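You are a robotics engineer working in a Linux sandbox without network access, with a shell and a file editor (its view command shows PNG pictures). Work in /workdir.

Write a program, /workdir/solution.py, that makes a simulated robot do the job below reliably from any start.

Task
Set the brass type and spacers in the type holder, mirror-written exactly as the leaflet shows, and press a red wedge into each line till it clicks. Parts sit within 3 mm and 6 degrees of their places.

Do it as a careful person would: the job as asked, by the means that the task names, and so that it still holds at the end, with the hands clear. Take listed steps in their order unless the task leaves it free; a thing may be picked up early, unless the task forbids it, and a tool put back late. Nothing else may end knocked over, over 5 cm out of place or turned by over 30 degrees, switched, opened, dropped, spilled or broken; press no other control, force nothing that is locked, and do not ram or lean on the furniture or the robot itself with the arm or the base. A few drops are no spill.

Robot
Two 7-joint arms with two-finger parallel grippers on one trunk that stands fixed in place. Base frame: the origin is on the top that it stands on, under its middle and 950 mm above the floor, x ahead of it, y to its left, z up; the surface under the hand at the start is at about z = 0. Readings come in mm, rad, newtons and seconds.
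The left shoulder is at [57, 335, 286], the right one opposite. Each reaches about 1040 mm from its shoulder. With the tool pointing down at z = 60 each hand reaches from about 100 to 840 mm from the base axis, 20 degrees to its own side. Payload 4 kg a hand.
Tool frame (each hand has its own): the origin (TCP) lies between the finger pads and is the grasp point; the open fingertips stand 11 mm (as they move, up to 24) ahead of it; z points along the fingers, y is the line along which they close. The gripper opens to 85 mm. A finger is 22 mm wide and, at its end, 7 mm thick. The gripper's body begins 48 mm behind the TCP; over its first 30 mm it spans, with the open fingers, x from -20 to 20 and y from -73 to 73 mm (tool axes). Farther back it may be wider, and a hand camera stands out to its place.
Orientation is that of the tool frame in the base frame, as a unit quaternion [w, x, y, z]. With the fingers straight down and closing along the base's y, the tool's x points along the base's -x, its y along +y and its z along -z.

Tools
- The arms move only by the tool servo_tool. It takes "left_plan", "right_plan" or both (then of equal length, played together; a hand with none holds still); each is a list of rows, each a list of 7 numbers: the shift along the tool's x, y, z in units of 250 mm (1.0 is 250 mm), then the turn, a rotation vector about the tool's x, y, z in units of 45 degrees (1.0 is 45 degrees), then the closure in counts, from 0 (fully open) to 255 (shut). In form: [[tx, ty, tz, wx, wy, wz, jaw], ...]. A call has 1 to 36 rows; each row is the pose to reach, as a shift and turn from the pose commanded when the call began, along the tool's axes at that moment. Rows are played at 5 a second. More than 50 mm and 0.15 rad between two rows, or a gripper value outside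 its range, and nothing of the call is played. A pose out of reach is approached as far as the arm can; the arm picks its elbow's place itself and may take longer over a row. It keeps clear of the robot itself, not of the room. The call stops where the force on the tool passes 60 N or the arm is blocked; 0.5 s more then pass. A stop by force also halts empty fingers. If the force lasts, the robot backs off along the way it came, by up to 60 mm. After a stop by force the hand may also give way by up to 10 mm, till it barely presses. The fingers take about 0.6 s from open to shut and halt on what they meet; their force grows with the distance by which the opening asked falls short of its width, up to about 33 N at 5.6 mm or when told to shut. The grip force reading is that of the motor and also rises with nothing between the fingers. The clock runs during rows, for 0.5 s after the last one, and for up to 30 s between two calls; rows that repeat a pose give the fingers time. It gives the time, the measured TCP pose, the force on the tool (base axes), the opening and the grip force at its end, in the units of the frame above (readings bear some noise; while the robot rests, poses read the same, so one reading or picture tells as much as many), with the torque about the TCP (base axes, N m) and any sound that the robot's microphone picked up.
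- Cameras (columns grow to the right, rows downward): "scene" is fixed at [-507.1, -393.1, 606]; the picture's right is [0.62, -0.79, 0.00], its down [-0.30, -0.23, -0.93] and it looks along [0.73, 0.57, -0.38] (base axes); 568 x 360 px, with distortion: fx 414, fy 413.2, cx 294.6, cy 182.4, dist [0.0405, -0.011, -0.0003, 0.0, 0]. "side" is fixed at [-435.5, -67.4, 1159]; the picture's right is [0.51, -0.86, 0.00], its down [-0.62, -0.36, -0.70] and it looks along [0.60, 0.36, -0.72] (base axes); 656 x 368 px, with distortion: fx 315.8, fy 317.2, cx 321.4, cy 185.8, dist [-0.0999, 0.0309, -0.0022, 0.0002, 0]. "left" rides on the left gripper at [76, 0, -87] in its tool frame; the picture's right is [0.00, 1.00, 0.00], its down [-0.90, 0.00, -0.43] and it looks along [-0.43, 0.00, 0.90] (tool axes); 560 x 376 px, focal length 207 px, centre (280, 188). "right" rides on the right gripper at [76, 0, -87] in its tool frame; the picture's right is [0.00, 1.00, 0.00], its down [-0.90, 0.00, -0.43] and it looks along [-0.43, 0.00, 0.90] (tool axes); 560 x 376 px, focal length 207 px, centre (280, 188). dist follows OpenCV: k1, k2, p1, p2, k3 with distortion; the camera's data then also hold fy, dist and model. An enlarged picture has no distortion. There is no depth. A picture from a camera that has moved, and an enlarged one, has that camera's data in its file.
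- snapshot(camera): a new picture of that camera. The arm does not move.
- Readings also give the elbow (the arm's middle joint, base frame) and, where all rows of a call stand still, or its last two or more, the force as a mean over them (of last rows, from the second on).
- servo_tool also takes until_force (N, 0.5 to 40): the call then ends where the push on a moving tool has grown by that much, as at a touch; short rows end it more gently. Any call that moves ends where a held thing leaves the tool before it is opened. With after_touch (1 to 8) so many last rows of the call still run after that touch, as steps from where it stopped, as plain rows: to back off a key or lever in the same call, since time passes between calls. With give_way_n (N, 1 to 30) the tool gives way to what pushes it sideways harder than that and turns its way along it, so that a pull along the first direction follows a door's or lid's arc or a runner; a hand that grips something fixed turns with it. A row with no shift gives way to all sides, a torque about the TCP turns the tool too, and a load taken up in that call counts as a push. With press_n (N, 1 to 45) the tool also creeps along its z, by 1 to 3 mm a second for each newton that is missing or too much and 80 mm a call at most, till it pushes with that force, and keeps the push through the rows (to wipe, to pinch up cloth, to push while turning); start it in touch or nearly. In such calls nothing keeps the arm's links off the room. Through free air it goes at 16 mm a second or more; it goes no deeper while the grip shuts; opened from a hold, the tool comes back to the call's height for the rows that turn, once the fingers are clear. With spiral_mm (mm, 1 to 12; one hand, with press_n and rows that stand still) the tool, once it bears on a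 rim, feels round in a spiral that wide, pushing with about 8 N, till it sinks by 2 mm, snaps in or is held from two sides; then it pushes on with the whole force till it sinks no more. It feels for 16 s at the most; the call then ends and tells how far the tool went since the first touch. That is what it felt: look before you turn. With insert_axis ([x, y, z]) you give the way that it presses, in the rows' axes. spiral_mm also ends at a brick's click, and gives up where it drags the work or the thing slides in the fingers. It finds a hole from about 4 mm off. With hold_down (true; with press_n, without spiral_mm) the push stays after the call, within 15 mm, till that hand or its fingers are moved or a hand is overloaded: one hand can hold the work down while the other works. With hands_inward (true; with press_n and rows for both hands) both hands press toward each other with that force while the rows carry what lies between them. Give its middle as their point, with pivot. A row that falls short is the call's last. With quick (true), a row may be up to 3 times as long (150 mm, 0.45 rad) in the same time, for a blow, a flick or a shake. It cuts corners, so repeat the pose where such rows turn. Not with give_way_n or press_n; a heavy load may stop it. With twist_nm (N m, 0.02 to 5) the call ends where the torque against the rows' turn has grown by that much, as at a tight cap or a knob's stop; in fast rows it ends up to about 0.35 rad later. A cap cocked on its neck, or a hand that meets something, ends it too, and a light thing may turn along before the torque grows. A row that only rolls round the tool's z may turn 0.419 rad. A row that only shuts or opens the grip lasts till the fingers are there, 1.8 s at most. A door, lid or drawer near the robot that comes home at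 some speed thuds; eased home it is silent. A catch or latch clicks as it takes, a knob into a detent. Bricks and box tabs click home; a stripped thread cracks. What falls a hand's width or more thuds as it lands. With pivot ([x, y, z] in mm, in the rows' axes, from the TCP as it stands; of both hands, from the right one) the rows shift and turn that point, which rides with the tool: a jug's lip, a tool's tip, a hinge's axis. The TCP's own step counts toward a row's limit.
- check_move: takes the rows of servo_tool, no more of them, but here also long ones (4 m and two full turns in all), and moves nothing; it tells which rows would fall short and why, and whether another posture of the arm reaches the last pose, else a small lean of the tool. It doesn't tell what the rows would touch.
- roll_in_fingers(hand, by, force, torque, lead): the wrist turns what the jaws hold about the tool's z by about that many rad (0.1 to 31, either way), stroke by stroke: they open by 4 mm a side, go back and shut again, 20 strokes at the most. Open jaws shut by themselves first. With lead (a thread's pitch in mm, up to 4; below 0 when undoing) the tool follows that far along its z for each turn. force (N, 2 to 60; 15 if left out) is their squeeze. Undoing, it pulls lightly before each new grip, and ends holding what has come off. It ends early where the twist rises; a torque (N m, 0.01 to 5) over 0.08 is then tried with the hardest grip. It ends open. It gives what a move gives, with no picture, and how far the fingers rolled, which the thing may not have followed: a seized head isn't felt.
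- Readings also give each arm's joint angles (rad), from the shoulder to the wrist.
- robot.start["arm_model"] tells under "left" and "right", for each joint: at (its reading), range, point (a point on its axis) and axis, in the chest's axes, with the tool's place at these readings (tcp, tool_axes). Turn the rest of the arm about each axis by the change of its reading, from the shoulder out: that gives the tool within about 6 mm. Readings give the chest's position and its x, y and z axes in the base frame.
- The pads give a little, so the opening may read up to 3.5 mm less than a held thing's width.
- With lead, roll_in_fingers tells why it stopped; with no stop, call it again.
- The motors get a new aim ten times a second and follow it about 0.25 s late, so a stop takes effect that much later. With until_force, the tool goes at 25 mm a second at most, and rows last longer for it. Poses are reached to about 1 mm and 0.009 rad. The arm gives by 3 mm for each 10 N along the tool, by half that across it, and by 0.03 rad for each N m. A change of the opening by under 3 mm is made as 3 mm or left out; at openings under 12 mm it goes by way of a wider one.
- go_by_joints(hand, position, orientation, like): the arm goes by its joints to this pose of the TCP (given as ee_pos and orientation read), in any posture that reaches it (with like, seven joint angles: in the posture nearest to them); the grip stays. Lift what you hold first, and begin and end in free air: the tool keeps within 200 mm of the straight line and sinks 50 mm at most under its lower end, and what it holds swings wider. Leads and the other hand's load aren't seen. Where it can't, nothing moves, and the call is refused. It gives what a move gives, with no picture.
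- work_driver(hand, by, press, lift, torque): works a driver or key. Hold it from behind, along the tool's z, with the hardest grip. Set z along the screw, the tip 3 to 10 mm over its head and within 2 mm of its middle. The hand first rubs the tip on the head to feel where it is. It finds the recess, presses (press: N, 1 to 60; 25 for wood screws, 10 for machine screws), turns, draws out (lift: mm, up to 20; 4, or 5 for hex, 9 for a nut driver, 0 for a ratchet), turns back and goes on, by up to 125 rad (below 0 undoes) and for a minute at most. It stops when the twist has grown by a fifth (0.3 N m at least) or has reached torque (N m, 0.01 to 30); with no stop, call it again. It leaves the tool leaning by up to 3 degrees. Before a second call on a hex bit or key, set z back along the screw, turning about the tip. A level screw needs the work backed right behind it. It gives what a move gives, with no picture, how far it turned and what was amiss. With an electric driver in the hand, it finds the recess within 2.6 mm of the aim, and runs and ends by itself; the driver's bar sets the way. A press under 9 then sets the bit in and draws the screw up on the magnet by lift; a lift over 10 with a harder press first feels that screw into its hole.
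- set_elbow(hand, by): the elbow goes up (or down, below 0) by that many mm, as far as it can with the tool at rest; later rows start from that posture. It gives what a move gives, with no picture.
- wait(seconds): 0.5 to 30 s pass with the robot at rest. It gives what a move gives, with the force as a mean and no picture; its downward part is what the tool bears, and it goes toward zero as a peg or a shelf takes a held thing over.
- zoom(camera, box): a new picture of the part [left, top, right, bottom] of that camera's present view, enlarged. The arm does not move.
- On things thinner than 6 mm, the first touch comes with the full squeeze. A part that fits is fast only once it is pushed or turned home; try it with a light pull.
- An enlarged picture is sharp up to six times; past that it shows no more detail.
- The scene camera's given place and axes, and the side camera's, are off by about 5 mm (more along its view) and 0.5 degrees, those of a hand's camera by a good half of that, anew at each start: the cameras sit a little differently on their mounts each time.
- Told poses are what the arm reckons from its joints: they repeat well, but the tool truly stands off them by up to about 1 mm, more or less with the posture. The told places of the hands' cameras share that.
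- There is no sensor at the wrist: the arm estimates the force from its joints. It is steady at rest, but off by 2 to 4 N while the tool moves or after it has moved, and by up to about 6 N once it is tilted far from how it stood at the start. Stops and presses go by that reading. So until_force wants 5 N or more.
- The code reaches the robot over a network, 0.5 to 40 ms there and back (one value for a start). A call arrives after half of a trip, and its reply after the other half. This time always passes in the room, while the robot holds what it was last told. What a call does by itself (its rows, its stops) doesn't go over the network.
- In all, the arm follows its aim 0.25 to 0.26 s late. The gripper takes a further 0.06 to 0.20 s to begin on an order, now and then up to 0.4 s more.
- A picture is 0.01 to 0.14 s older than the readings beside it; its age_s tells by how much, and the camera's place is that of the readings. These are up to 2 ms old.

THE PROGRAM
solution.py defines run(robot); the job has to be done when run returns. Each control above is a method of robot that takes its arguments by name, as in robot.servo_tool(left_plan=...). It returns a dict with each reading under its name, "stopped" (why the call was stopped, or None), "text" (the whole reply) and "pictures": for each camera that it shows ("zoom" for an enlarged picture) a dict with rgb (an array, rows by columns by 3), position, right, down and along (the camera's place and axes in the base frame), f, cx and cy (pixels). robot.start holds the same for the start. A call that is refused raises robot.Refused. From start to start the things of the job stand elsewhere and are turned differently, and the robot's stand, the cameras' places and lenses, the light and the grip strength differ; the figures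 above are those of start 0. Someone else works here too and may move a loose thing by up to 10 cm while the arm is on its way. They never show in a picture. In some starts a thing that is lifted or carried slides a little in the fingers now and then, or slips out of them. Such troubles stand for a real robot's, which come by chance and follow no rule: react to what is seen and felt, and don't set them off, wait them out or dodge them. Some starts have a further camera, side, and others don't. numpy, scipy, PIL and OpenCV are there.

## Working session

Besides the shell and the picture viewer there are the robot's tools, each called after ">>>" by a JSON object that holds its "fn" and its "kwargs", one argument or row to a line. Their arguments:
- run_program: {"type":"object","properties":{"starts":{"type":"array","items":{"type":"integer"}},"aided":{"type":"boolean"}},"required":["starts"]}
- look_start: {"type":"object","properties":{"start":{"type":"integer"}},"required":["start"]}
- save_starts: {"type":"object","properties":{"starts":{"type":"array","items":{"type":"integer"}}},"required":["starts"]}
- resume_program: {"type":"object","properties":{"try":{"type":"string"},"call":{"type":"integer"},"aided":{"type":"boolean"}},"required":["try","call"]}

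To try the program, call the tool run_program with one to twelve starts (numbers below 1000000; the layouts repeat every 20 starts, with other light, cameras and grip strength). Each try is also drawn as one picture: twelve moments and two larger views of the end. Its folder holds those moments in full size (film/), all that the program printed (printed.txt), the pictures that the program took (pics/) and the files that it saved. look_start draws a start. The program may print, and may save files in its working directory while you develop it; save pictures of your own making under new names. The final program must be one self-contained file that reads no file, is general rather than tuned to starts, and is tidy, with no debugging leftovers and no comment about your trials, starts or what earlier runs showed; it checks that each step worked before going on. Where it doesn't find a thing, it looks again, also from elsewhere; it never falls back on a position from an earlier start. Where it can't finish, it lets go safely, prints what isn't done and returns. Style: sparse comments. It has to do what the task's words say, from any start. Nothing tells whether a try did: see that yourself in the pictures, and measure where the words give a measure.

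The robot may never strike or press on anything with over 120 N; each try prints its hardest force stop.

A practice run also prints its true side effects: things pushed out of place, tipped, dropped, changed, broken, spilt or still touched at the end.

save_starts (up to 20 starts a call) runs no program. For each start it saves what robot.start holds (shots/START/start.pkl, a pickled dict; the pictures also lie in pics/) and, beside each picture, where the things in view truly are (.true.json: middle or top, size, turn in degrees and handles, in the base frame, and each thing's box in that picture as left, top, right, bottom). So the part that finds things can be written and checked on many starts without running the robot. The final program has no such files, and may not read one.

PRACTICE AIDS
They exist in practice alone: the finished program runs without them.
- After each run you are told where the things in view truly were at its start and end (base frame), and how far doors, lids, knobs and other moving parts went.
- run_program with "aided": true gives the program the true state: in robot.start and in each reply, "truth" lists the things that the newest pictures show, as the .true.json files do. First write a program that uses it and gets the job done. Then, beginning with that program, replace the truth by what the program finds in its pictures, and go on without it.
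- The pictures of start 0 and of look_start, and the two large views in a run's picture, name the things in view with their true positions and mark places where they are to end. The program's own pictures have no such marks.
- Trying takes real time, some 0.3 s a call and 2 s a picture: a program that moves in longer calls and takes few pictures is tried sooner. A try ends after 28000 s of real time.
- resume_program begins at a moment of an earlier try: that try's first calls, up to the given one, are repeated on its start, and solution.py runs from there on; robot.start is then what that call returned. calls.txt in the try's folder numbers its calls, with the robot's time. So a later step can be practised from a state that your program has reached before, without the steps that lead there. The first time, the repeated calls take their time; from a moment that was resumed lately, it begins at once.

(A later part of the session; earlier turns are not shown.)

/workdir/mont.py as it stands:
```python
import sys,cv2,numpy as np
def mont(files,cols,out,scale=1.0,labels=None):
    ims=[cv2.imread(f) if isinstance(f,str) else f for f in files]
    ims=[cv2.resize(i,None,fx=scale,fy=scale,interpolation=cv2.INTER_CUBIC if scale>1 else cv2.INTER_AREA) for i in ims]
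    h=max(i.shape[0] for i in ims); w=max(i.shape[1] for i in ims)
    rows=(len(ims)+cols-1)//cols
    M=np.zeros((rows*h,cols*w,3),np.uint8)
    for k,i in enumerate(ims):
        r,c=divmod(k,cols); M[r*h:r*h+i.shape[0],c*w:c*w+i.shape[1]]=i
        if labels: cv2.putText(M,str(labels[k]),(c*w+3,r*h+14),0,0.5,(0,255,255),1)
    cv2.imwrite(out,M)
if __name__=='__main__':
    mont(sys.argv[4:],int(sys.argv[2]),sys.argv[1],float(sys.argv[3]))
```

```bash
cd /workdir && cat mk.sh && wc -l dev/*.py lib.py && cat dev/p0.py | cut -c1-220
```

```text
#!/bin/bash
cd /workdir; cat dev/p0.py dev/p1.py dev/p2.py dev/p3.py dev/p4.py $(for f in "$@"; do echo dev/$f.py; done) > solution.py; python -m py_compile solution.py; wc -l solution.py
   31 dev/dbg.py
   35 dev/e1.py
   20 dev/e2.py
   29 dev/e3.py
   14 dev/e4.py
  114 dev/p0.py
  276 dev/p1.py
  123 dev/p2.py
  189 dev/p3.py
   82 dev/p4.py
  109 dev/v0.py
   70 dev/xlib.py
   23 lib.py
 1115 total
"""Sets two lines of brass type in the type holder and locks each with a red wedge."""
import cv2
import numpy as np
from scipy.spatial import ConvexHull
from scipy.spatial.transform import Rotation

# The leaflet's lines, from the holder's plain end toward its red strip.
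LINES = (("U", "R", "B", "A", "N", "I", "S", "M", "O", "wedge"),
         ("wide", "T", "O", "M", "O", "thin", "2", "wide", "wedge"))
SPARES = ("E", "L")

# Width in mm, and the mirrored outline in tenths of a mm with the black on its left.
LETTERS = {
    "U": (16.25, "-67,77 -67,-27 -63,-44 -53,-61 -35,-72 -12,-78 12,-78 35,-72 53,-61 63,-44 67,-27 67,77 36,77 "
                 "35,-26 28,-41 20,-49 8,-53 -8,-53 -20,-49 -28,-41 -35,-26 -36,77"),
    "R": (17.2, "-16,77 -35,73 -49,65 -57,55 -63,41 -63,21 -58,8 -46,-5 -29,-13 -70,-77 -35,-77 0,-18 39,-18 39,-77 "
                "71,-77 71,77 / 39,52 39,7 -10,7 -23,12 -30,23 -30,38 -22,48 -10,52"),
    "B": (16.6, "-11,77 -30,74 -47,67 -57,53 -59,35 -55,19 -41,4 -60,-8 -67,-24 -68,-43 -61,-58 -45,-71 -20,-77 "
                "68,-77 68,77 / 36,-9 36,-52 -10,-52 -26,-50 -35,-38 -36,-23 -29,-14 -17,-9 / "
                "36,53 36,15 -6,15 -20,20 -26,30 -27,42 -19,50 -7,53"),
    "A": (17.8, "-19,77 -75,-77 -44,-77 -30,-38 30,-38 44,-77 75,-77 19,77 / 0,53 21,-12 -21,-12"),
    "N": (15.05, "-66,77 -66,-77 -29,-77 37,36 37,-77 66,-77 66,77 29,77 -37,-36 -37,77"),
    "I": (8.8, "-16,77 -16,-77 16,-77 16,77"),
    "S": (15.5, "-16,79 -41,74 -55,62 -63,41 -32,36 -23,50 -13,55 7,56 21,51 29,41 26,27 16,20 -34,9 -50,2 -59,-6 "
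                "-66,-19 -68,-30 -66,-44 -60,-58 -46,-71 -19,-79 19,-79 46,-70 61,-55 66,-37 37,-32 31,-45 21,-52 "
                "7,-55 -11,-55 -25,-52 -35,-42 -34,-26 -21,-16 27,-5 47,5 56,16 59,28 59,44 55,57 42,71 18,79"),
    "M": (19.2, "-78,77 -78,-77 -50,-77 -50,44 -11,-77 11,-77 50,44 50,-77 78,-77 78,77 36,77 0,-34 -36,77"),
    "O": (18.45, "-15,79 -39,72 -60,56 -73,35 -78,10 -78,-10 -73,-35 -60,-56 -39,-72 -15,-79 15,-79 39,-72 60,-56 "
                 "73,-35 78,-10 78,10 73,35 60,56 39,72 15,79 / 10,53 25,48 36,37 43,22 46,0 43,-22 36,-37 25,-48 "
                 "10,-53 -10,-53 -25,-48 -36,-37 -43,-22 -46,0 -43,22 -36,37 -25,48 -10,53"),
    "T": (14.2, "-65,77 -65,52 -16,52 -16,-77 16,-77 16,52 65,52 65,77"),
    "2": (13.0, "-9,79 -32,73 -44,63 -50,49 -52,36 -50,19 -37,-1 7,-38 16,-53 -54,-53 -54,-78 53,-78 53,-56 45,-41 "
                "27,-20 -9,11 -17,22 -20,34 -18,46 -9,53 5,54 16,47 22,33 52,34 45,57 34,70 16,77"),
    "E": (13.6, "-58,77 -58,52 31,52 31,13 -51,13 -51,-11 31,-11 31,-52 -62,-52 -62,-77 62,-77 62,77"),
    "L": (12.5, "26,77 26,-52 -58,-52 -58,-77 58,-77 58,77"),
}
BODY, RELIEF = 21.0, 1.9

EX, EY, EZ = np.eye(3)


def unit(v):
    v = np.asarray(v, float)
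    return v / (np.linalg.norm(v, axis=-1, keepdims=True) + 1e-12)


def spin(vector):
    return Rotation.from_rotvec(vector).as_matrix()


def about(axis, degrees):
    return spin(unit(axis) * np.radians(degrees))


def turn_of(R):
    return Rotation.from_matrix(R).as_rotvec()


def angle_of(R):
    return np.degrees(np.linalg.norm(turn_of(R)))


def wrap(degrees):
    return (degrees + 180) % 360 - 180


def bearing(v):
    return np.degrees(np.arctan2(v[1], v[0]))


def grid(xs, ys, z=0.0):
    x, y = np.meshgrid(xs, ys)
    return np.dstack([x, y, np.full(x.shape, float(z))])


class Pose:
    def __init__(self, p=(0, 0, 0), R=np.eye(3)):
        self.p, self.R = np.array(p, float), np.array(R, float)

    def __call__(self, points):
        return np.asarray(points, float) @ self.R.T + self.p

    def __mul__(self, other):
        return Pose(self(other.p), self.R @ other.R)

    def inv(self):
        return Pose(-self.R.T @ self.p, self.R.T)

    def moved(self, shift, turn=(0, 0, 0)):
        return Pose(self.p + shift, spin(turn) @ self.R)

    @property
    def yaw(self):
        return bearing(self.R[:, 1]) - 90


def strokes(segments, spacing, inset=0.0):
    """Points along (start, end) segments, their directions and the length that each stands for."""
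    points, along, lengths = [], [], []
    for a, b in np.asarray(segments, float):
        length = np.linalg.norm(b - a) - 2 * inset
        n = max(1, round(length / spacing))
        points.append(a + (inset + (np.arange(n)[:, None] + 0.5) / n * length) * unit(b - a))
        along += [unit(b - a)] * n
        lengths += [length / n] * n
    return np.vstack(points), np.array(along), np.array(lengths)


def loop(corners):
    return list(zip(corners, np.roll(corners, -1, 0)))


def rectangle(x0, x1, y0, y1, z):
    return np.array([(x0, y0, z), (x1, y0, z), (x1, y1, z), (x0, y1, z)], float)
```

```bash
cd /workdir && cat dev/p1.py
```

```text
# ---------------------------------------------------------------- seeing

class View:
    """A hand camera's picture; mount is the camera's true pose in its told frame."""

    def __init__(self, picture, mount, balance=1.0):
        axes = np.stack([picture[k] for k in ("right", "down", "along")], 1)
        self.told = Pose(picture["position"], Rotation.from_matrix(axes).as_matrix())
        self.pose = self.told * mount
        self.f, self.centre = picture["f"], np.array([picture["cx"], picture["cy"]]) - 0.5
        self.rgb = cv2.GaussianBlur((picture["rgb"] * balance).astype(np.float32), (0, 0), 0.7)
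        r, g, b = np.moveaxis(self.rgb, -1, 0)
        chroma = [cv2.GaussianBlur(c, (0, 0), 0.7) for c in (1.8 * (r - g), 1.2 * (g - b))]
        self.tone = np.dstack([0.35 * r + 0.5 * g + 0.15 * b + 20] + chroma)
        self.size = np.array(self.rgb.shape[1::-1])
        self.screens = []

    def pixels(self, points):
        q = (points - self.pose.p) @ self.pose.R
        return self.centre + self.f * q[..., :2] / np.maximum(q[..., 2:], 1.0)

    def pixel_size(self, point):
        return float((point - self.pose.p) @ self.pose.R[:, 2]) / self.f

    def sees(self, points, screens=()):
        uv = self.pixels(points)
        seen = np.all((uv > 2) & (uv < self.size - 3), -1)
        for pose, half in (*self.screens, *screens):
            eye = (self.pose.p - pose.p) @ pose.R
            rays = (points - self.pose.p) @ pose.R + 1e-9
            a, b = (-half - eye) / rays, (half - eye) / rays
            enter, leave = np.minimum(a, b).max(-1), np.maximum(a, b).min(-1)
            seen &= (enter > leave) | (enter > 0.995)
        return seen

    def sample(self, image, points):
        uv = self.pixels(points).astype(np.float32)
        return cv2.remap(image, uv[..., 0], uv[..., 1], cv2.INTER_LINEAR, borderMode=cv2.BORDER_REPLICATE)

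    def find_edges(self, points, along, dark, reach):
        """For each model point: its search direction, the offset (mm) of the edge seen, its strength."""
        normal = unit(np.cross(along, points - self.pose.p))
        pixel = self.pixel_size(points.mean(0))
        step = max(pixel / 2, reach / 10)
        gap = max(1, round(pixel / step))
        count = int(reach / step) + gap + 2
        offsets = np.arange(-count, count + 1) * step
        band = points[:, None] + offsets[:, None] * normal[:, None]
        profile = sum(self.sample(self.tone, band + k * along[:, None]) for k in (-0.4, 0, 0.4))
        change = (profile[:, 2 * gap:] - profile[:, :-2 * gap]) / profile[..., :1].mean(1, keepdims=True)
        offsets = offsets[gap:-gap]
        side = np.sign(np.sum(normal * dark, 1))[:, None]
        darkening = -side * (change[..., 0] + 0.3 * change[..., 2])
        strength = np.where(side == 0, np.linalg.norm(change, axis=2), np.maximum(darkening, 0))
        inner = strength[:, 1:-1]
        peaks = (inner >= strength[:, :-2]) & (inner > strength[:, 2:])
        merit = peaks * inner / (inner + 0.15) * np.exp(-(offsets[1:-1] / reach) ** 2)
        k, i = merit.argmax(1) + 1, np.arange(len(points))
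        a, b, c = strength[i, k - 1], strength[i, k], strength[i, k + 1]
        offset = offsets[k] + step * np.clip(0.5 * (a - c) / np.minimum(a - 2 * b + c, -1e-6), -0.5, 0.5)
        return normal, offset, b * peaks[i, k - 1]


class Shape:
    """A kind of piece about its body's middle: x along the line, y the letter's up, z its face."""

    def __init__(self, name, colour, width, height, glyph="", foot=None):
        self.name, self.colour = name, colour
        self.half = x, y, z = np.array([width, BODY, height]) / 2
        rings = [rectangle(-x, x, -y, y, z), rectangle(-x, x, -y, y, -z)]
        if foot:
            rings[1:] = rectangle(-x, x, -y, y, foot[2] - z), rectangle(-foot[0], foot[0], -foot[1], foot[1], -z)
        self.corners = np.vstack(rings)
        edges = loop(rings[0]) + loop(rings[-1]) + [e for a, b in zip(rings, rings[1:]) for e in zip(a, b)]
        edges += loop(rings[1])[1::2] if foot else []
        self.edges = strokes(edges, 1.5, 0.4)
        planes = ConvexHull(self.corners).equations
        self.normals = planes[:, :3]
        self.borders = np.abs(self.edges[0] @ planes[:, :3].T + planes[:, 3]) < 1e-6
        self.glyph = None
        if glyph:
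            loops = [np.array([(*map(int, v.split(",")), 10 * z) for v in part.split()]) / 10
                     for part in glyph.split("/")]
            self.glyph = strokes([e for corners in loops for e in loop(corners)], 1.5)
            self.ink = cv2.fillPoly(np.zeros((300, 300), np.uint8),
                                    [np.int32(c[:, :2] * 10 + 150.5) for c in loops], 1)
            self.face = grid(np.arange(0.4 - x, x - 0.3, 0.5), np.arange(-9, 9.1, 0.5), z).reshape(-1, 3)
            self.corners = np.vstack([self.corners, loops[0] + RELIEF * EZ])

    def behind_ink(self, points, eye):
        """Whether the raised letter lies between points on the face and the eye."""
        rays = eye - points
        rise = self.half[2] + RELIEF - points[:, 2:]
        spots = points + np.array([0, 0.33, 0.67, 1])[:, None, None] * rays * rise / np.maximum(rays[:, 2:], 5)
        col, row = np.moveaxis(np.clip(spots[..., :2] * 10 + 150.5, 0, 299).astype(int), -1, 0)
        return self.ink[row, col].any(0)

    def outline(self, eye):
        """The edges that show from the eye: points, directions, lengths, dark sides."""
        points, along, lengths = self.edges
        facing = unit(eye - points) @ self.normals.T > 0.04
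        show = (facing & self.borders).any(1)
        if self.glyph is None or unit(eye)[2] < 0.35:
            return points[show], along[show], lengths[show], 0 * along[show]
        show &= (points[:, 2] < self.half[2] - 0.1) | ~self.behind_ink(points, eye)
        marks, ways, spans = self.glyph
        dark = np.cross(EZ, ways)
        raised = np.sum(dark * (eye - marks), 1) > 0
        clear = raised | ~self.behind_ink(marks - 0.5 * dark, eye)
        marks = marks + raised[:, None] * RELIEF * EZ
        return (np.vstack([points[show], marks[clear]]), np.vstack([along[show], ways[clear]]),
                np.r_[lengths[show], spans[clear]], np.vstack([0 * along[show], dark[clear]]))


SHAPES = {name: Shape(name, "brass", width, 21.5, glyph) for name, (width, glyph) in LETTERS.items()}
SHAPES.update(wide=Shape("wide", "grey", 26.9, 20), thin=Shape("thin", "grey", 7.7, 20),
              wedge=Shape("wedge", "red", 13.8, 21.3, foot=(3.8, 9.8, 7)))


class Piece:
    def __init__(self, shape, pose):
        self.shape, self.pose = shape, pose
        self.score = self.match = 0.0

    @property
    def name(self):
        return self.shape.name

    @property
    def corners(self):
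        return self.pose(self.shape.corners)

    @property
    def box(self):
        return self.pose, self.shape.half

    @property
    def upright(self):
        return self.pose.R[2, 2] > 0.996

    @property
    def lean(self):
        return np.degrees(np.arccos(min(1.0, np.abs(self.pose.R[2]).max())))

    def evidence(self, view, reach, screens):
        points, along, lengths, dark = self.shape.outline(self.pose.inv()(view.pose.p))
        points = self.pose(points)
        normal, offset, strength = view.find_edges(points, along @ self.pose.R.T, dark @ self.pose.R.T, reach)
        return points, normal, offset, strength / (strength + 0.07), lengths * view.sees(points, screens)

    def fit(self, views, reaches=(1.8, 1.2, 0.8, 0.6), screens=(), tilt=0.1, sink=5.0):
        """Draws the pose onto the edges seen; tilt (rad) and sink (mm) say how free it is."""
        start = self.pose
        stiffness = np.array([10, 10, sink, tilt, tilt, 0.3]) ** -2.0
        for reach in reaches:
            A = np.diag(stiffness)
            b = -stiffness * np.r_[self.pose.p - start.p, turn_of(self.pose.R @ start.R.T)]
            for view in views:
                points, normal, offset, clarity, lengths = self.evidence(view, reach, screens)
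                weight = lengths * clarity ** 2 / (1 + (2.5 * offset / reach) ** 2) / reach ** 2
                J = np.c_[normal, np.cross(points - self.pose.p, normal)]
                A, b = A + J.T @ (J * weight[:, None]), b + J.T @ (weight * offset)
            step = np.linalg.solve(A, b)
            self.pose = self.pose.moved(step[:3], step[3:])
        return self.judge(views, screens)

    def judge(self, views, screens=()):
        """Sets match (the share of the outline that is seen) and score (to compare guesses by)."""
        found = total = ink = 0.0
        for view in views:
            slack = 0.15 + 0.5 * view.pixel_size(self.pose.p)
            _, _, offset, clarity, lengths = self.evidence(view, 2 * slack, screens)
            found += lengths @ (clarity * np.exp(-0.5 * (offset / slack) ** 2))
            total += lengths.sum()
            ink += self.ink_score(view, screens)
        self.match = found / max(total, 40.0)
        self.score = (found - 0.3 * total + ink) / max(len(views), 1)
        return self

    def ink_score(self, view, screens):
        """How well the black in the view agrees with the raised letter."""
        shape, eye = self.shape, self.pose.inv()(view.pose.p)
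        if shape.glyph is None:
            return 0.0
        slant = unit(eye - shape.half[2] * EZ)[2]
        if slant < 0.3:
            points = self.pose(shape.face[shape.behind_ink(shape.face, 1e4 * EZ)] + 0.6 * RELIEF * EZ)
            seen = view.sees(points, [(self.pose, shape.half + 0.3), *screens])
            if seen.sum() < 20:
                return 0.0
            red = view.sample(view.rgb, np.vstack([self.pose.p + 5 * unit(view.pose.p - self.pose.p), points[seen]])[None])[0, :, 0]
            return 30 * (np.mean(red[1:] < 0.25 * red[0] + 18) - 0.5) * min(1, 3 * seen.mean())
        points = self.pose(shape.face)
        seen = view.sees(points, screens)
        if seen.mean() < 0.5:
            return 0.0
        black = shape.behind_ink(shape.face, eye)[seen]
        gold = view.sample(view.rgb, points[None, seen])[0] @ [1, 0, -0.8]
        return 200 * slant * (-unit(black - black.mean()) @ unit(gold - gold.mean()) - 0.55)


def colour_at(views, points):
    samples = [view.sample(view.rgb, points[None])[0][view.sees(points)] for view in views]
    r, g, b = np.vstack(samples + [np.zeros((1, 3))]).mean(0) + 3
    if r > 2.3 * g:
        return "red"
    return "brass" if r > 1.45 * b else "grey"


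def ridges(view, points):
    """Edges seen on a level grid of points, as thin lines that hold twice their direction."""
    tone = view.sample(view.tone, points)
    dx, dy = (cv2.Sobel(tone, cv2.CV_32F, k, 1 - k) / (8 * tone[..., :1]) for k in (1, 0))
    field = np.dstack([(dx * dx - dy * dy).sum(2), 2 * (dx * dy).sum(2)])
    energy = cv2.GaussianBlur((dx * dx + dy * dy).sum(2), (0, 0), 1.3)
    seen = cv2.erode(view.sees(points).astype(np.float32), np.ones((5, 5)))
    return np.dstack([field / (1.6 * energy + 0.02 ** 2)[..., None] * seen[..., None], seen])


class Slices:
    """Where the views agree on edges, plane by plane, over a patch of the table."""

    STEP, LEVEL = 0.7, 22.0

    def __init__(self, views, centre, half):
        self.centre, self.half = np.array(centre[:2], float), np.array(half, float)
        self.origin = self.centre - self.half - 30
        points = grid(*(a + np.arange(0, 2 * h + 60, self.STEP) for a, h in zip(self.origin, self.half)), self.LEVEL)
        self.views = [view for view in views if view.sees(points[::20, ::20]).any()]
        self.maps = [ridges(view, points) for view in self.views]

    def agreement(self, points):
        total = np.zeros(points.shape, np.float32)
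        x, y, z = np.moveaxis(points, -1, 0).astype(np.float32)
        for view, edges in zip(self.views, self.maps):
            (ex, ey), ez = ((view.pose.p[:2] - self.origin) / self.STEP).tolist(), float(view.pose.p[2])
            scale = (ez - self.LEVEL) / self.STEP / (ez - z)
            total += cv2.remap(edges, ex + (x - float(view.pose.p[0])) * scale,
                               ey + (y - float(view.pose.p[1])) * scale, cv2.INTER_LINEAR)
        return total[..., :2] / np.maximum(total[..., 2:], min(3, len(self.views)))

    def faces(self, heights, centre=None, half=None, slope=np.eye(3)):
        """Rectangles with one side as long as a body, best first: (score, pose, width)."""
        centre, half = (self.centre, self.half) if centre is None else (centre, half)
        nx, ny = (np.array(half) / self.STEP).astype(int)
        plane = grid(np.arange(-nx, nx + 1) * self.STEP, np.arange(-ny, ny + 1) * self.STEP)
        end, spans, found = round(BODY / 2 / self.STEP), np.arange(5, 21), []
        for z in heights:
            frame = Pose([*centre[:2], z], slope)
            field = cv2.GaussianBlur(self.agreement(frame(plane)), (0, 0), 0.6)
            for angle in range(0, 180, 6):
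                R = about(EZ, angle)
                mid = (np.abs(R[:2, :2].T) @ [nx, ny]).astype(int) + 22
                across = field @ np.float32([np.cos(np.radians(2 * angle)), np.sin(np.radians(2 * angle))])
                across = cv2.warpAffine(across, np.c_[R[:2, :2].T, mid - R[:2, :2].T @ [nx, ny]], tuple(2 * mid))
                stubs = cv2.blur(across, (9, 1))
                rows, cols = np.nonzero(np.maximum(stubs[:-2 * end], stubs[2 * end:]) < -0.17)
                if not len(rows):
                    continue
                rows, cols = rows[:, None] + end, np.clip(cols[:, None], 21, 2 * mid[0] - 22)
                flanks, run = cv2.blur(across, (1, 2 * end - 3)), np.cumsum(across, 1)
                sides = np.stack([flanks[rows, cols + k] for k in (-spans, spans)] + [
                    (run[rows + k, cols - spans] - run[rows + k, cols + spans - 1]) / (2 * spans - 1) for k in (-end, end)])
                score = 0.6 * sides.mean(0) + 0.4 * sides.min(0)
                best, span = score.max(1), spans[score.argmax(1)]
                for i in np.flatnonzero(best > 0.24):
                    at = R @ [cols[i, 0] - mid[0], rows[i, 0] - mid[1], 0] * self.STEP
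                    found.append((best[i], frame, at, R, 2 * span[i] * self.STEP))
        kept, spots = [], np.zeros((0, 3))
        for score, frame, at, R, width in sorted(found, key=lambda f: -f[0]):
            if not (np.linalg.norm(spots - frame(at), axis=1) < 6).any():
                kept.append((score, frame * Pose(at, R), width))
                spots = np.vstack([spots, frame(at)])
        return kept
```

```bash
cd /workdir && cat dev/p2.py
```

```text
QUARTER_TURNS = np.round(Rotation.create_group("O").as_matrix())
LEANS = [about(about(EZ, way) @ EX, 22) for way in range(0, 360, 45)]
PATCH = grid(np.arange(-15, 16) * 0.7, np.arange(-15, 16) * 0.7)


def letter_patterns():
    keys, golds, faces = [], [], []
    for name in LETTERS:
        shape = SHAPES[name]
        ink = cv2.GaussianBlur(shape.ink.astype(np.float32), (0, 0), 5)
        for angle in range(0, 360, 10):
            spots = (PATCH @ about(EZ, angle)).reshape(-1, 3)
            face = (np.abs(spots[:, 0]) < shape.half[0] - 0.3) & (np.abs(spots[:, 1]) < 9.8)
            col, row = np.clip(spots[:, :2] * 10 + 150.5, 0, 299).astype(int).T
            keys.append((shape, angle))
            golds.append(unit(face * (ink[row, col][face].mean() - ink[row, col])))
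            faces.append(face)
    return keys, np.float32(golds).T, np.float32(faces).T


PATTERNS = letter_patterns()


def read_letters(views, frame):
    """The likeliest letters whose raised faces lie in the frame's plane, near its origin."""
    keys, golds, faces = PATTERNS
    steps = np.arange(-21, 22) * 0.7
    points = frame(grid(steps, steps))
    patches = [view.sample(view.rgb, points) @ np.float32([1, 0, -0.8])
               for view in views if view.sees(points[6::30, 6::30]).all()]
    if not patches:
        return []
    patch = np.mean([p / (p.std() + 5) for p in patches], 0)
    windows = np.lib.stride_tricks.sliding_window_view(patch, PATCH.shape[:2]).reshape(169, -1)
    spread = np.sqrt(np.maximum(windows ** 2 @ faces - (windows @ faces) ** 2 / faces.sum(0), 1))
    likeness = windows @ golds / spread
    guesses, best = [], likeness.max(0)
    for k in np.argsort(-best)[:12]:
        (shape, angle), at = keys[k], likeness[:, k].argmax()
        if best[k] > max(0.62, best.max() - 0.08) and all(g.shape is not shape for g in guesses):
            middle = [0.7 * (at % 13 - 6), 0.7 * (at // 13 - 6), -RELIEF - shape.half[2]]
            guesses.append(Piece(shape, frame * Pose(middle, about(EZ, angle))))
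    return guesses[:2]


def postures(colour):
    """Each way in which a piece of this colour can stand square to a frame, and its half sizes."""
    for shape in SHAPES.values():
        seen = set()
        for R in QUARTER_TURNS if shape.colour == colour else ():
            key = R.tobytes() if shape.glyph else frozenset(map(tuple, np.round(shape.corners @ R.T, 2)))
            if key not in seen:
                seen.add(key)
                yield shape, R, np.abs(R) @ shape.half


POSTURES = {colour: list(postures(colour)) for colour in ("brass", "grey", "red")}


def blocks_under(views, frame, width):
    """Pieces that could have this blank rectangle as their top."""
    colour = colour_at(views, frame(grid([-2, 0, 2], [-6, -3, 0, 3, 6]).reshape(-1, 3)))
    guesses = []
    for floor in (0, 9):
        misfit = lambda half: 2 * np.abs(half - [width / 2, BODY / 2, (frame.p[2] - floor) / 2]) @ [1, 1, 0.7]
        ranked = sorted((p for p in POSTURES[colour] if colour != "brass" or p[1][2, 2] < 1), key=lambda p: misfit(p[2]))
        for shape, R, half in ranked[:12 if colour == "red" else 1]:
            if misfit(half) < (9 if colour == "red" else 5) or floor == 9 and not guesses:
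                guesses.append(Piece(shape, frame * Pose(-half[2] * EZ, R)))
    return guesses


def identify(piece, views, screens=(), names=SHAPES):
    """The best of the pieces and postures that fill about the same box."""
    R = piece.pose.R @ max(QUARTER_TURNS, key=lambda Q: (piece.pose.R @ Q)[2, 2])
    own = np.abs(R.T @ piece.pose.R) @ piece.shape.half
    top = Pose(piece.pose.p + R[:, 2] * own[2], R)
    rivals = [Piece(shape, top * Pose(-half[2] * EZ, Q)).judge(views, screens)
              for shape, Q, half in POSTURES[piece.shape.colour]
              if shape.name in names and (np.abs(half - own) < [0.8, 0.8, 1.1]).all()
              and not (piece.upright and piece.shape.glyph and Q[2, 2] < 1)]
    rivals.sort(key=lambda rival: -rival.score)
    return max([piece] + [r.fit(views, (1.0, 0.6, 0.5), screens) for r in rivals[:5]], key=lambda r: r.score)


def overlap(a, b):
    """How deep two boxes reach into each other; below zero, about the gap between them."""
    (A, ha), (B, hb) = a, b
    axes = np.vstack([A.R.T, B.R.T, np.cross(A.R.T[:, None], B.R.T[None]).reshape(9, 3)])
    axes = unit(axes[np.linalg.norm(axes, axis=1) > 0.05])
    return (np.abs(axes @ A.R) @ ha + np.abs(axes @ B.R) @ hb - np.abs(axes @ (A.p - B.p))).min()


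def best_guess(views, faces, screens):
    guesses = []
    for _, frame, width in faces:
        if not guesses or len(faces) > 1:
            guesses += read_letters(views, frame * Pose(0.5 * RELIEF * EZ))
        guesses += blocks_under(views, frame, width)
    guesses = [g.fit(views, (2.0, 1.2, 0.8), screens) for g in guesses]
    return max((g for g in guesses if g.corners[:, 2].min() > -2.5), key=lambda g: g.score, default=None)


def find_pieces(views, centre, half, screens=(), top=37):
    """All pieces that the views show on a patch of the table, best first."""
    slices = Slices(views, centre, half)
    found, tried = [], []
    for face in slices.faces(np.arange(7.5, top, 1.5)):
        spot = face[1].p
        if any(p.match > GOOD and np.linalg.norm(p.pose.p[:2] - spot[:2]) < 11 for p in found):
            continue
        near = [view for view in views if view.sees(spot)]
        piece = best_guess(near, [face], screens)
        if piece and piece.match > 0.36:
            found.append(identify(piece, near, screens))
    kept = []
    for piece in sorted(found, key=lambda p: -p.score):
        if all(overlap(piece.box, other.box) < 2 for other in kept):
            kept.append(piece)
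    return kept
GOOD=0.6
```

```bash
cd /workdir && cat dev/p3.py dev/p4.py
```

```text
class HolderShape:
    """The holder about the middle of its base: x toward the plain end, y toward the first line."""

    name, glyph, half = "holder", None, np.array([92.5, 44, 12.5])
    TOP, FLOOR, END, LANES = 25.0, 17.5, 80.5, (24.0, -24.0)

    def __init__(self):
        self.channels = [rectangle(-self.END, self.END, y - 10.8, y + 10.8, self.TOP) for y in self.LANES]
        self.strip = rectangle(-89.6, -82.75, -38, 38, self.TOP)
        self.corners = np.vstack([rectangle(-92.5, 92.5, -44, 44, z) for z in (0, self.TOP)])
        rims = strokes([e for corners in self.channels for e in loop(corners)], 2.0, 1.0)
        paint = strokes(loop(self.strip), 2.0, 1.0)
        self.lines = (*(np.concatenate(pair) for pair in zip(rims, paint)),
                      np.vstack([np.cross(EZ, rims[1]), 0 * paint[1]]))

    def outline(self, eye):
        return self.lines


HOLDER = HolderShape()


def spot_holder(view, centre, half, placed=(), yaws=range(0, 360, 4)):
    """The holder's rough pose and likeness, from a top view of it with the pieces set so far."""
    step = 2.0
    drawing = np.full((97, 97, 3), 130, np.float32)
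    paints = [(c, (30, 30, 30)) for c in HOLDER.channels] + [(HOLDER.strip, (150, 25, 25))]
    for piece in placed:
        paints.append((piece.corners[:4], {"brass": (125, 95, 45), "grey": (140, 140, 140), "red": (150, 25, 25)}[piece.shape.colour]))
    for corners, colour in paints:
        cv2.fillPoly(drawing, [np.int32(16 * (corners[:, :2] / step + 48))], colour, shift=4)
    mask = cv2.fillPoly(np.zeros((97, 97), np.float32), [np.int32(HOLDER.corners[:4, :2] / step + 48)], 1)
    xs, ys = (np.arange(c - h - 96, c + h + 97, step) for c, h in zip(centre, half))
    points = grid(xs, ys, HOLDER.TOP)
    mix = np.float32([[0.3, 0.5, 0.2], [1.5, -1.5, 0]])
    photo = cv2.transform(np.where(view.sees(points)[..., None], view.sample(view.rgb, points), np.float32(100)), mix)
    drawing = cv2.GaussianBlur(cv2.transform(drawing, mix), (0, 0), 0.8)
    best = (-1.0, None)
    for yaw in yaws:
        turn = cv2.getRotationMatrix2D((48, 48), -yaw, 1)
        pattern, where = cv2.warpAffine(drawing, turn, (97, 97)), np.round(cv2.warpAffine(mask, turn, (97, 97)))
        likeness = np.nan_to_num(cv2.matchTemplate(photo, pattern, cv2.TM_CCOEFF_NORMED, mask=where), posinf=0, neginf=0)
        row, col = np.unravel_index(np.where(likeness <= 1, likeness, 0).argmax(), likeness.shape)
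        if likeness[row, col] > best[0]:
            best = likeness[row, col], Pose([xs[col + 48], ys[row + 48], 0], about(EZ, yaw))
    return best


def calibrate(views, holder):
    """Finds how the camera truly sits on the hand, and the holder's pose, from views all round it."""
    spots = [spot_holder(view, holder.pose.p[:2], (20, 20), (), [holder.pose.yaw])[1].p for view in views]
    A = np.vstack([np.c_[np.eye(2), -view.told.R[:2, :2]] for view in views])
    rough = np.linalg.lstsq(A, np.concatenate([spot[:2] for spot in spots]), rcond=None)[0]
    holder.pose, mount = Pose([*rough[:2], 0], about(EZ, holder.pose.yaw)), Pose([*rough[2:], 0])
    stiffness = np.array([4, 4, 6, 0.008, 0.008, 0.008, 1e3, 1e3, 0.1, 0.002, 0.002, 1e3]) ** -2.0
    for reach in (4, 4, 3, 2, 1.2, 0.8, 0.6, 0.6):
        state = np.r_[mount.p, turn_of(mount.R), holder.pose.p * EZ, np.cross(EZ, holder.pose.R[:, 2])]
        A, b = np.diag(stiffness), -stiffness * state
        for view in views:
            view.pose = view.told * mount
            points, normal, offset, clarity, lengths = holder.evidence(view, reach, ())
            weight = lengths * clarity ** 2 / (1 + (2 * offset / reach) ** 2)
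            J = np.c_[-normal @ view.pose.R, -np.cross(points - view.pose.p, normal) @ view.pose.R,
                      normal, np.cross(points - holder.pose.p, normal)]
            A, b = A + J.T @ (J * weight[:, None]), b + J.T @ (weight * offset)
        step = np.linalg.solve(A, b).reshape(4, 3)
        mount, holder.pose = mount * Pose(step[0], spin(step[1])), holder.pose.moved(step[2], step[3])
    for view in views:
        view.pose = view.told * mount
    holder.judge(views)
    return mount


# ---------------------------------------------------------------- moving

DOWN = np.diag([-1.0, 1.0, -1.0])
TIP, WRIST, UPPER_ARM, FOREARM = 24.0, 333.5, 420.8, 314.3
CAMERA = Pose([76, 0, -87 - TIP], np.array([[0, 1, 0], [-0.902, 0, -0.432], [-0.432, 0, 0.902]]).T)


def hand_at(p, yaw, tilt=0.0):
    """A fingertip pose; yaw 0 has the camera toward the robot, and a tilt above 0 raises the camera."""
    return Pose(p, about(EZ, yaw) @ DOWN @ about(EY, tilt))


def hand_boxes(gap):
    """The fingers and their links as boxes about the fingertips' middle."""
    boxes = []
    for side in (-1, 1):
        for x, inner, outer, low, high in ((11, 0, 8, 0, 24), (11, 0, 15, 24, 40), (14, 4, 34, 40, 58), (20, -4, 48, 58, 72)):
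            boxes.append((Pose([0, side * (gap + inner + outer) / 2, -(low + high) / 2]),
                          np.array([x, (outer - inner) / 2, (high - low) / 2])))
    return boxes


class Arm:
    """One arm; its poses are those of the point between the fingertips."""

    def __init__(self, robot, side):
        self.robot, self.side = robot, side
        self.sign = 1 if side == "left" else -1
        self.shoulder = np.array([57.0, 335 * self.sign, 286])
        self.lens = robot.start["pictures"][side]
        self.mount, self.balance, self.jaw = Pose(), 1.0, 0
        self.note(robot.start)

    def note(self, reply):
        w, x, y, z = reply[self.side + "_orientation"]
        self.pose = Pose(reply[self.side + "_ee_pos"], Rotation.from_quat([x, y, z, w]).as_matrix()) * Pose(TIP * EZ)
        self.gap, self.joints = reply[self.side + "_grip_width"], np.degrees(reply[self.side + "_joint angles"])
        self.force, self.reply = np.array(reply[self.side + "_ft_force"]), reply

    def twist(self, pose):
        """How far the hand is wound up from the end of its last joint's travel, in degrees."""
        return self.sign * (pose.yaw - bearing(pose(-WRIST * EZ) - self.shoulder)) % 360

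    def reaches(self, pose, spare=0.0):
        arm = pose(-WRIST * EZ) - self.shoulder
        span, way = np.linalg.norm(arm), unit(arm)
        if not 250 + spare < span < 724 - spare:
            return False
        ahead = (UPPER_ARM ** 2 - FOREARM ** 2 + span ** 2) / (2 * span)
        forearm = unit(arm - ahead * way - np.sqrt(UPPER_ARM ** 2 - ahead ** 2) * unit(EZ - way[2] * way))
        hinge = np.cross(forearm, pose.R[:, 2]) @ pose.R
        simple = 180 - self.twist(pose)
        roll = simple + wrap(self.sign * (bearing(hinge * [1, -1, 0]) - 90) - simple)
        return forearm @ pose.R[:, 2] > -0.3 and max(abs(simple), abs(roll)) < 166

    def move(self, *goals, gap=None, step=40.0, rest=1, **options):
        """Goes through the goals in straight lines; tells whether it went all the way."""
        if gap is not None:
            self.jaw = float(np.clip(255 * (1 - gap / 85.2), 0, 255))
        at, path = self.pose, []
        wound = self.twist(at)
        wound += 360 * round((180 - self.joints[6] - wound) / 360)
        for goal in goals:
            swing = wrap(bearing(goal(-WRIST * EZ) - self.shoulder) - bearing(at(-WRIST * EZ) - self.shoulder))
            end = wound + wrap(self.twist(goal) - wound) if abs(wrap(goal.yaw - at.yaw)) < 5 else self.twist(goal)
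            turn = self.sign * (end - wound) + swing
            a, b = (turn_of(about(EZ, -pose.yaw) @ pose.R @ DOWN) for pose in (at, goal))
            angle = np.hypot(np.radians(turn), np.linalg.norm(b - a))
            n = int(max((np.linalg.norm(goal.p - at.p) + TIP * np.linalg.norm(b - a)) / step, angle / 0.135)) + 1
            path += [Pose(at.p + k * (goal.p - at.p), about(EZ, at.yaw + k * turn) @ spin(a + k * (b - a)) @ DOWN)
                     for k in np.arange(1, n + 1) / n]
            at, wound = goal, end
        path += [at] * rest
        while path:
            origin, rows = (self.pose * Pose(-TIP * EZ)).inv(), []
            while path and len(rows) < 36:
                row = origin * path[0] * Pose(-TIP * EZ)
                if angle_of(row.R) > 170:
                    break
                rows.append([*map(float, row.p / 250), *map(float, turn_of(row.R) / (np.pi / 4)), self.jaw])
                path.pop(0)
            self.note(self.robot.servo_tool(**{self.side + "_plan": rows}, **options))
            if self.reply["stopped"]:
                return False
        return True

    def miss(self, goal):
        return np.linalg.norm(goal.p - self.pose.p) + 0.5 * angle_of(goal.R @ self.pose.R.T)

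    def settle(self, goal, within=0.3):
        for _ in range(3):
            if self.miss(goal) > within:
                self.move(goal, rest=2)
        return self.miss(goal) < 2

    def raise_elbow(self):
        try:
            self.note(self.robot.set_elbow(hand=self.side, by=200))
        except self.robot.Refused:
            pass

    def picture(self, points):
        """An enlarged view that takes in the points."""
        size = np.array(self.lens["rgb"].shape[1::-1])
        q = (self.pose * CAMERA * self.mount).inv()(points)
        uv = [self.lens["cx"], self.lens["cy"]] + self.lens["f"] * q[:, :2] / np.maximum(q[:, 2:], 1)
        low, high = np.clip(uv.min(0), 0, size), np.clip(uv.max(0), 0, size)
        half = max(*(high - low) / size, 1 / 6) * size / 2
        mid = np.clip((low + high) / 2, half, size - half)
        reply = self.robot.zoom(camera=self.side, box=[*map(float, mid - half), *map(float, mid + half)])
        view = View(reply["pictures"]["zoom"], self.mount, self.balance)
        hand = self.pose * Pose((TIP - np.interp(self.gap, [22, 45, 85], [24, 22, 11])) * -EZ)
        view.screens = [(hand * pose, half + 1) for pose, half in hand_boxes(self.gap)]
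        return view


# ---------------------------------------------------------------- the job

class GiveUp(Exception):
    pass


def around(centre, x, y, heights=(0, 30)):
    return np.vstack([rectangle(-x, x, -y, y, z) for z in heights]) + [centre[0], centre[1], 0]


class Job:
    HOME_YAW, LOOK_HEIGHT, SURVEY_HEIGHT = 90.0, 105.0, 165.0

    def __init__(self, robot):
        self.robot, self.arm = robot, Arm(robot, "left")
        self.holder, self.anchor, self.placed = None, None, []

    def clear_the_way(self):
        other = Arm(self.robot, "right")
        for arm in (other, self.arm):
            arm.move(Pose([*arm.pose.p[:2], max(arm.pose.p[2], 340)], arm.pose.R))
        other.move(hand_at([250, -470, 400], -130))

    def lookout(self, p, yaw):
        """A pose near p, at its height, that the arm can take and that keeps off the tall things."""
        p = np.array(p, float)
        if p[2] < 320:
            p[:2] = np.clip(p[:2], self.anchor + [-170, -400], self.anchor + [140, 20])
        for _ in range(100):
            way = (p - self.arm.shoulder) * [1, 1, 0]
            twist = (yaw - bearing(way)) % 360
            pose = hand_at(p, yaw + np.clip(twist, 25, 335) - twist)
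            if self.arm.reaches(pose, 8):
                break
            p += 5 * (unit(unit(way) - EY) if np.linalg.norm(way) < 400 else -unit(way))
        return pose

    def look(self, points, eye, height, yaw=None):
        """A view of the points with the camera above eye and the fingertips at this height."""
        arm = self.arm
        yaw = arm.pose.yaw if yaw is None else yaw
        goal = self.lookout([*(eye[:2] + 76 * about(EZ, yaw)[:2, 0]), height], yaw)
        top = max(height, arm.pose.p[2])
        ways = [Pose([*pose.p[:2], top], pose.R) for pose in (arm.pose, goal) if pose.p[2] < top - 20]
        if not arm.move(*ways, goal, rest=3):
            raise GiveUp("the arm was stopped on its way: " + arm.reply["stopped"])
        return arm.picture(points)

    def find_holder(self):
        for eye in ([330, 110], [330, -60], [430, 250], [250, 280], [480, 0]):
            view = self.look(around(np.add(eye, [0, 90]), 220, 220), np.array(eye), 330, self.HOME_YAW)
            likeness, pose = spot_holder(view, np.add(eye, [0, 90]), (150, 170), self.placed)
            log('holder', likeness, pose.p, pose.yaw)
            if likeness > 0.6:
                self.holder = Piece(HOLDER, pose).fit([view], (4, 3, 2), tilt=1e-3, sink=0.1)
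                self.anchor = self.holder.pose.p[:2].copy()
                return
        raise GiveUp("the type holder was not found")

    def calibrate_camera(self):
        self.arm.raise_elbow()
        middle, views = self.holder.pose.p - 25 * EY, []
        for yaw, height, side in ((30, 200, 50), (120, 200, -50), (210, 200, 50), (290, 200, -40),
                                  (270, 90, 0), (180, 90, 0), (90, 90, 0), (20, 90, 0)):
            eye = middle + about(EZ, yaw) @ [-55, side, 0]
            views.append(self.look(self.holder.pose(rectangle(-100, 100, -48, 48, HOLDER.TOP)), eye, height, yaw))
        self.arm.mount = calibrate(views, self.holder)
        rib = self.holder.pose(grid(np.arange(-70, 70, 2), np.arange(-8, 9), HOLDER.TOP))
        grey = np.mean([view.sample(view.rgb, rib) for view in views[:4]], (0, 1, 2))
        self.arm.balance = 125 / grey
        log('mount', self.arm.mount.p, np.degrees(turn_of(self.arm.mount.R)), 'holder', self.holder.pose.p, self.holder.pose.yaw, 'match', self.holder.judge(views).match, 'grey', grey)
        return views

    def scan(self, centre, half, height, spread):
        """Four views of a patch from its own corners."""
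        R = about(EZ, self.HOME_YAW)
        middle = np.array([np.clip(centre[0], self.anchor[0] - 170 + spread, self.anchor[0] + 140 - spread), centre[1], 0])
        near = half[1] - 0.27 * (height + 85)
        return [self.look(around(centre, *half), middle + R @ [-near - back * spread, side * spread, 0], height, self.HOME_YAW)
                for back, side in ((0, -0.8), (1.2, -1), (1.4, 0.8), (0.2, 1))]
```

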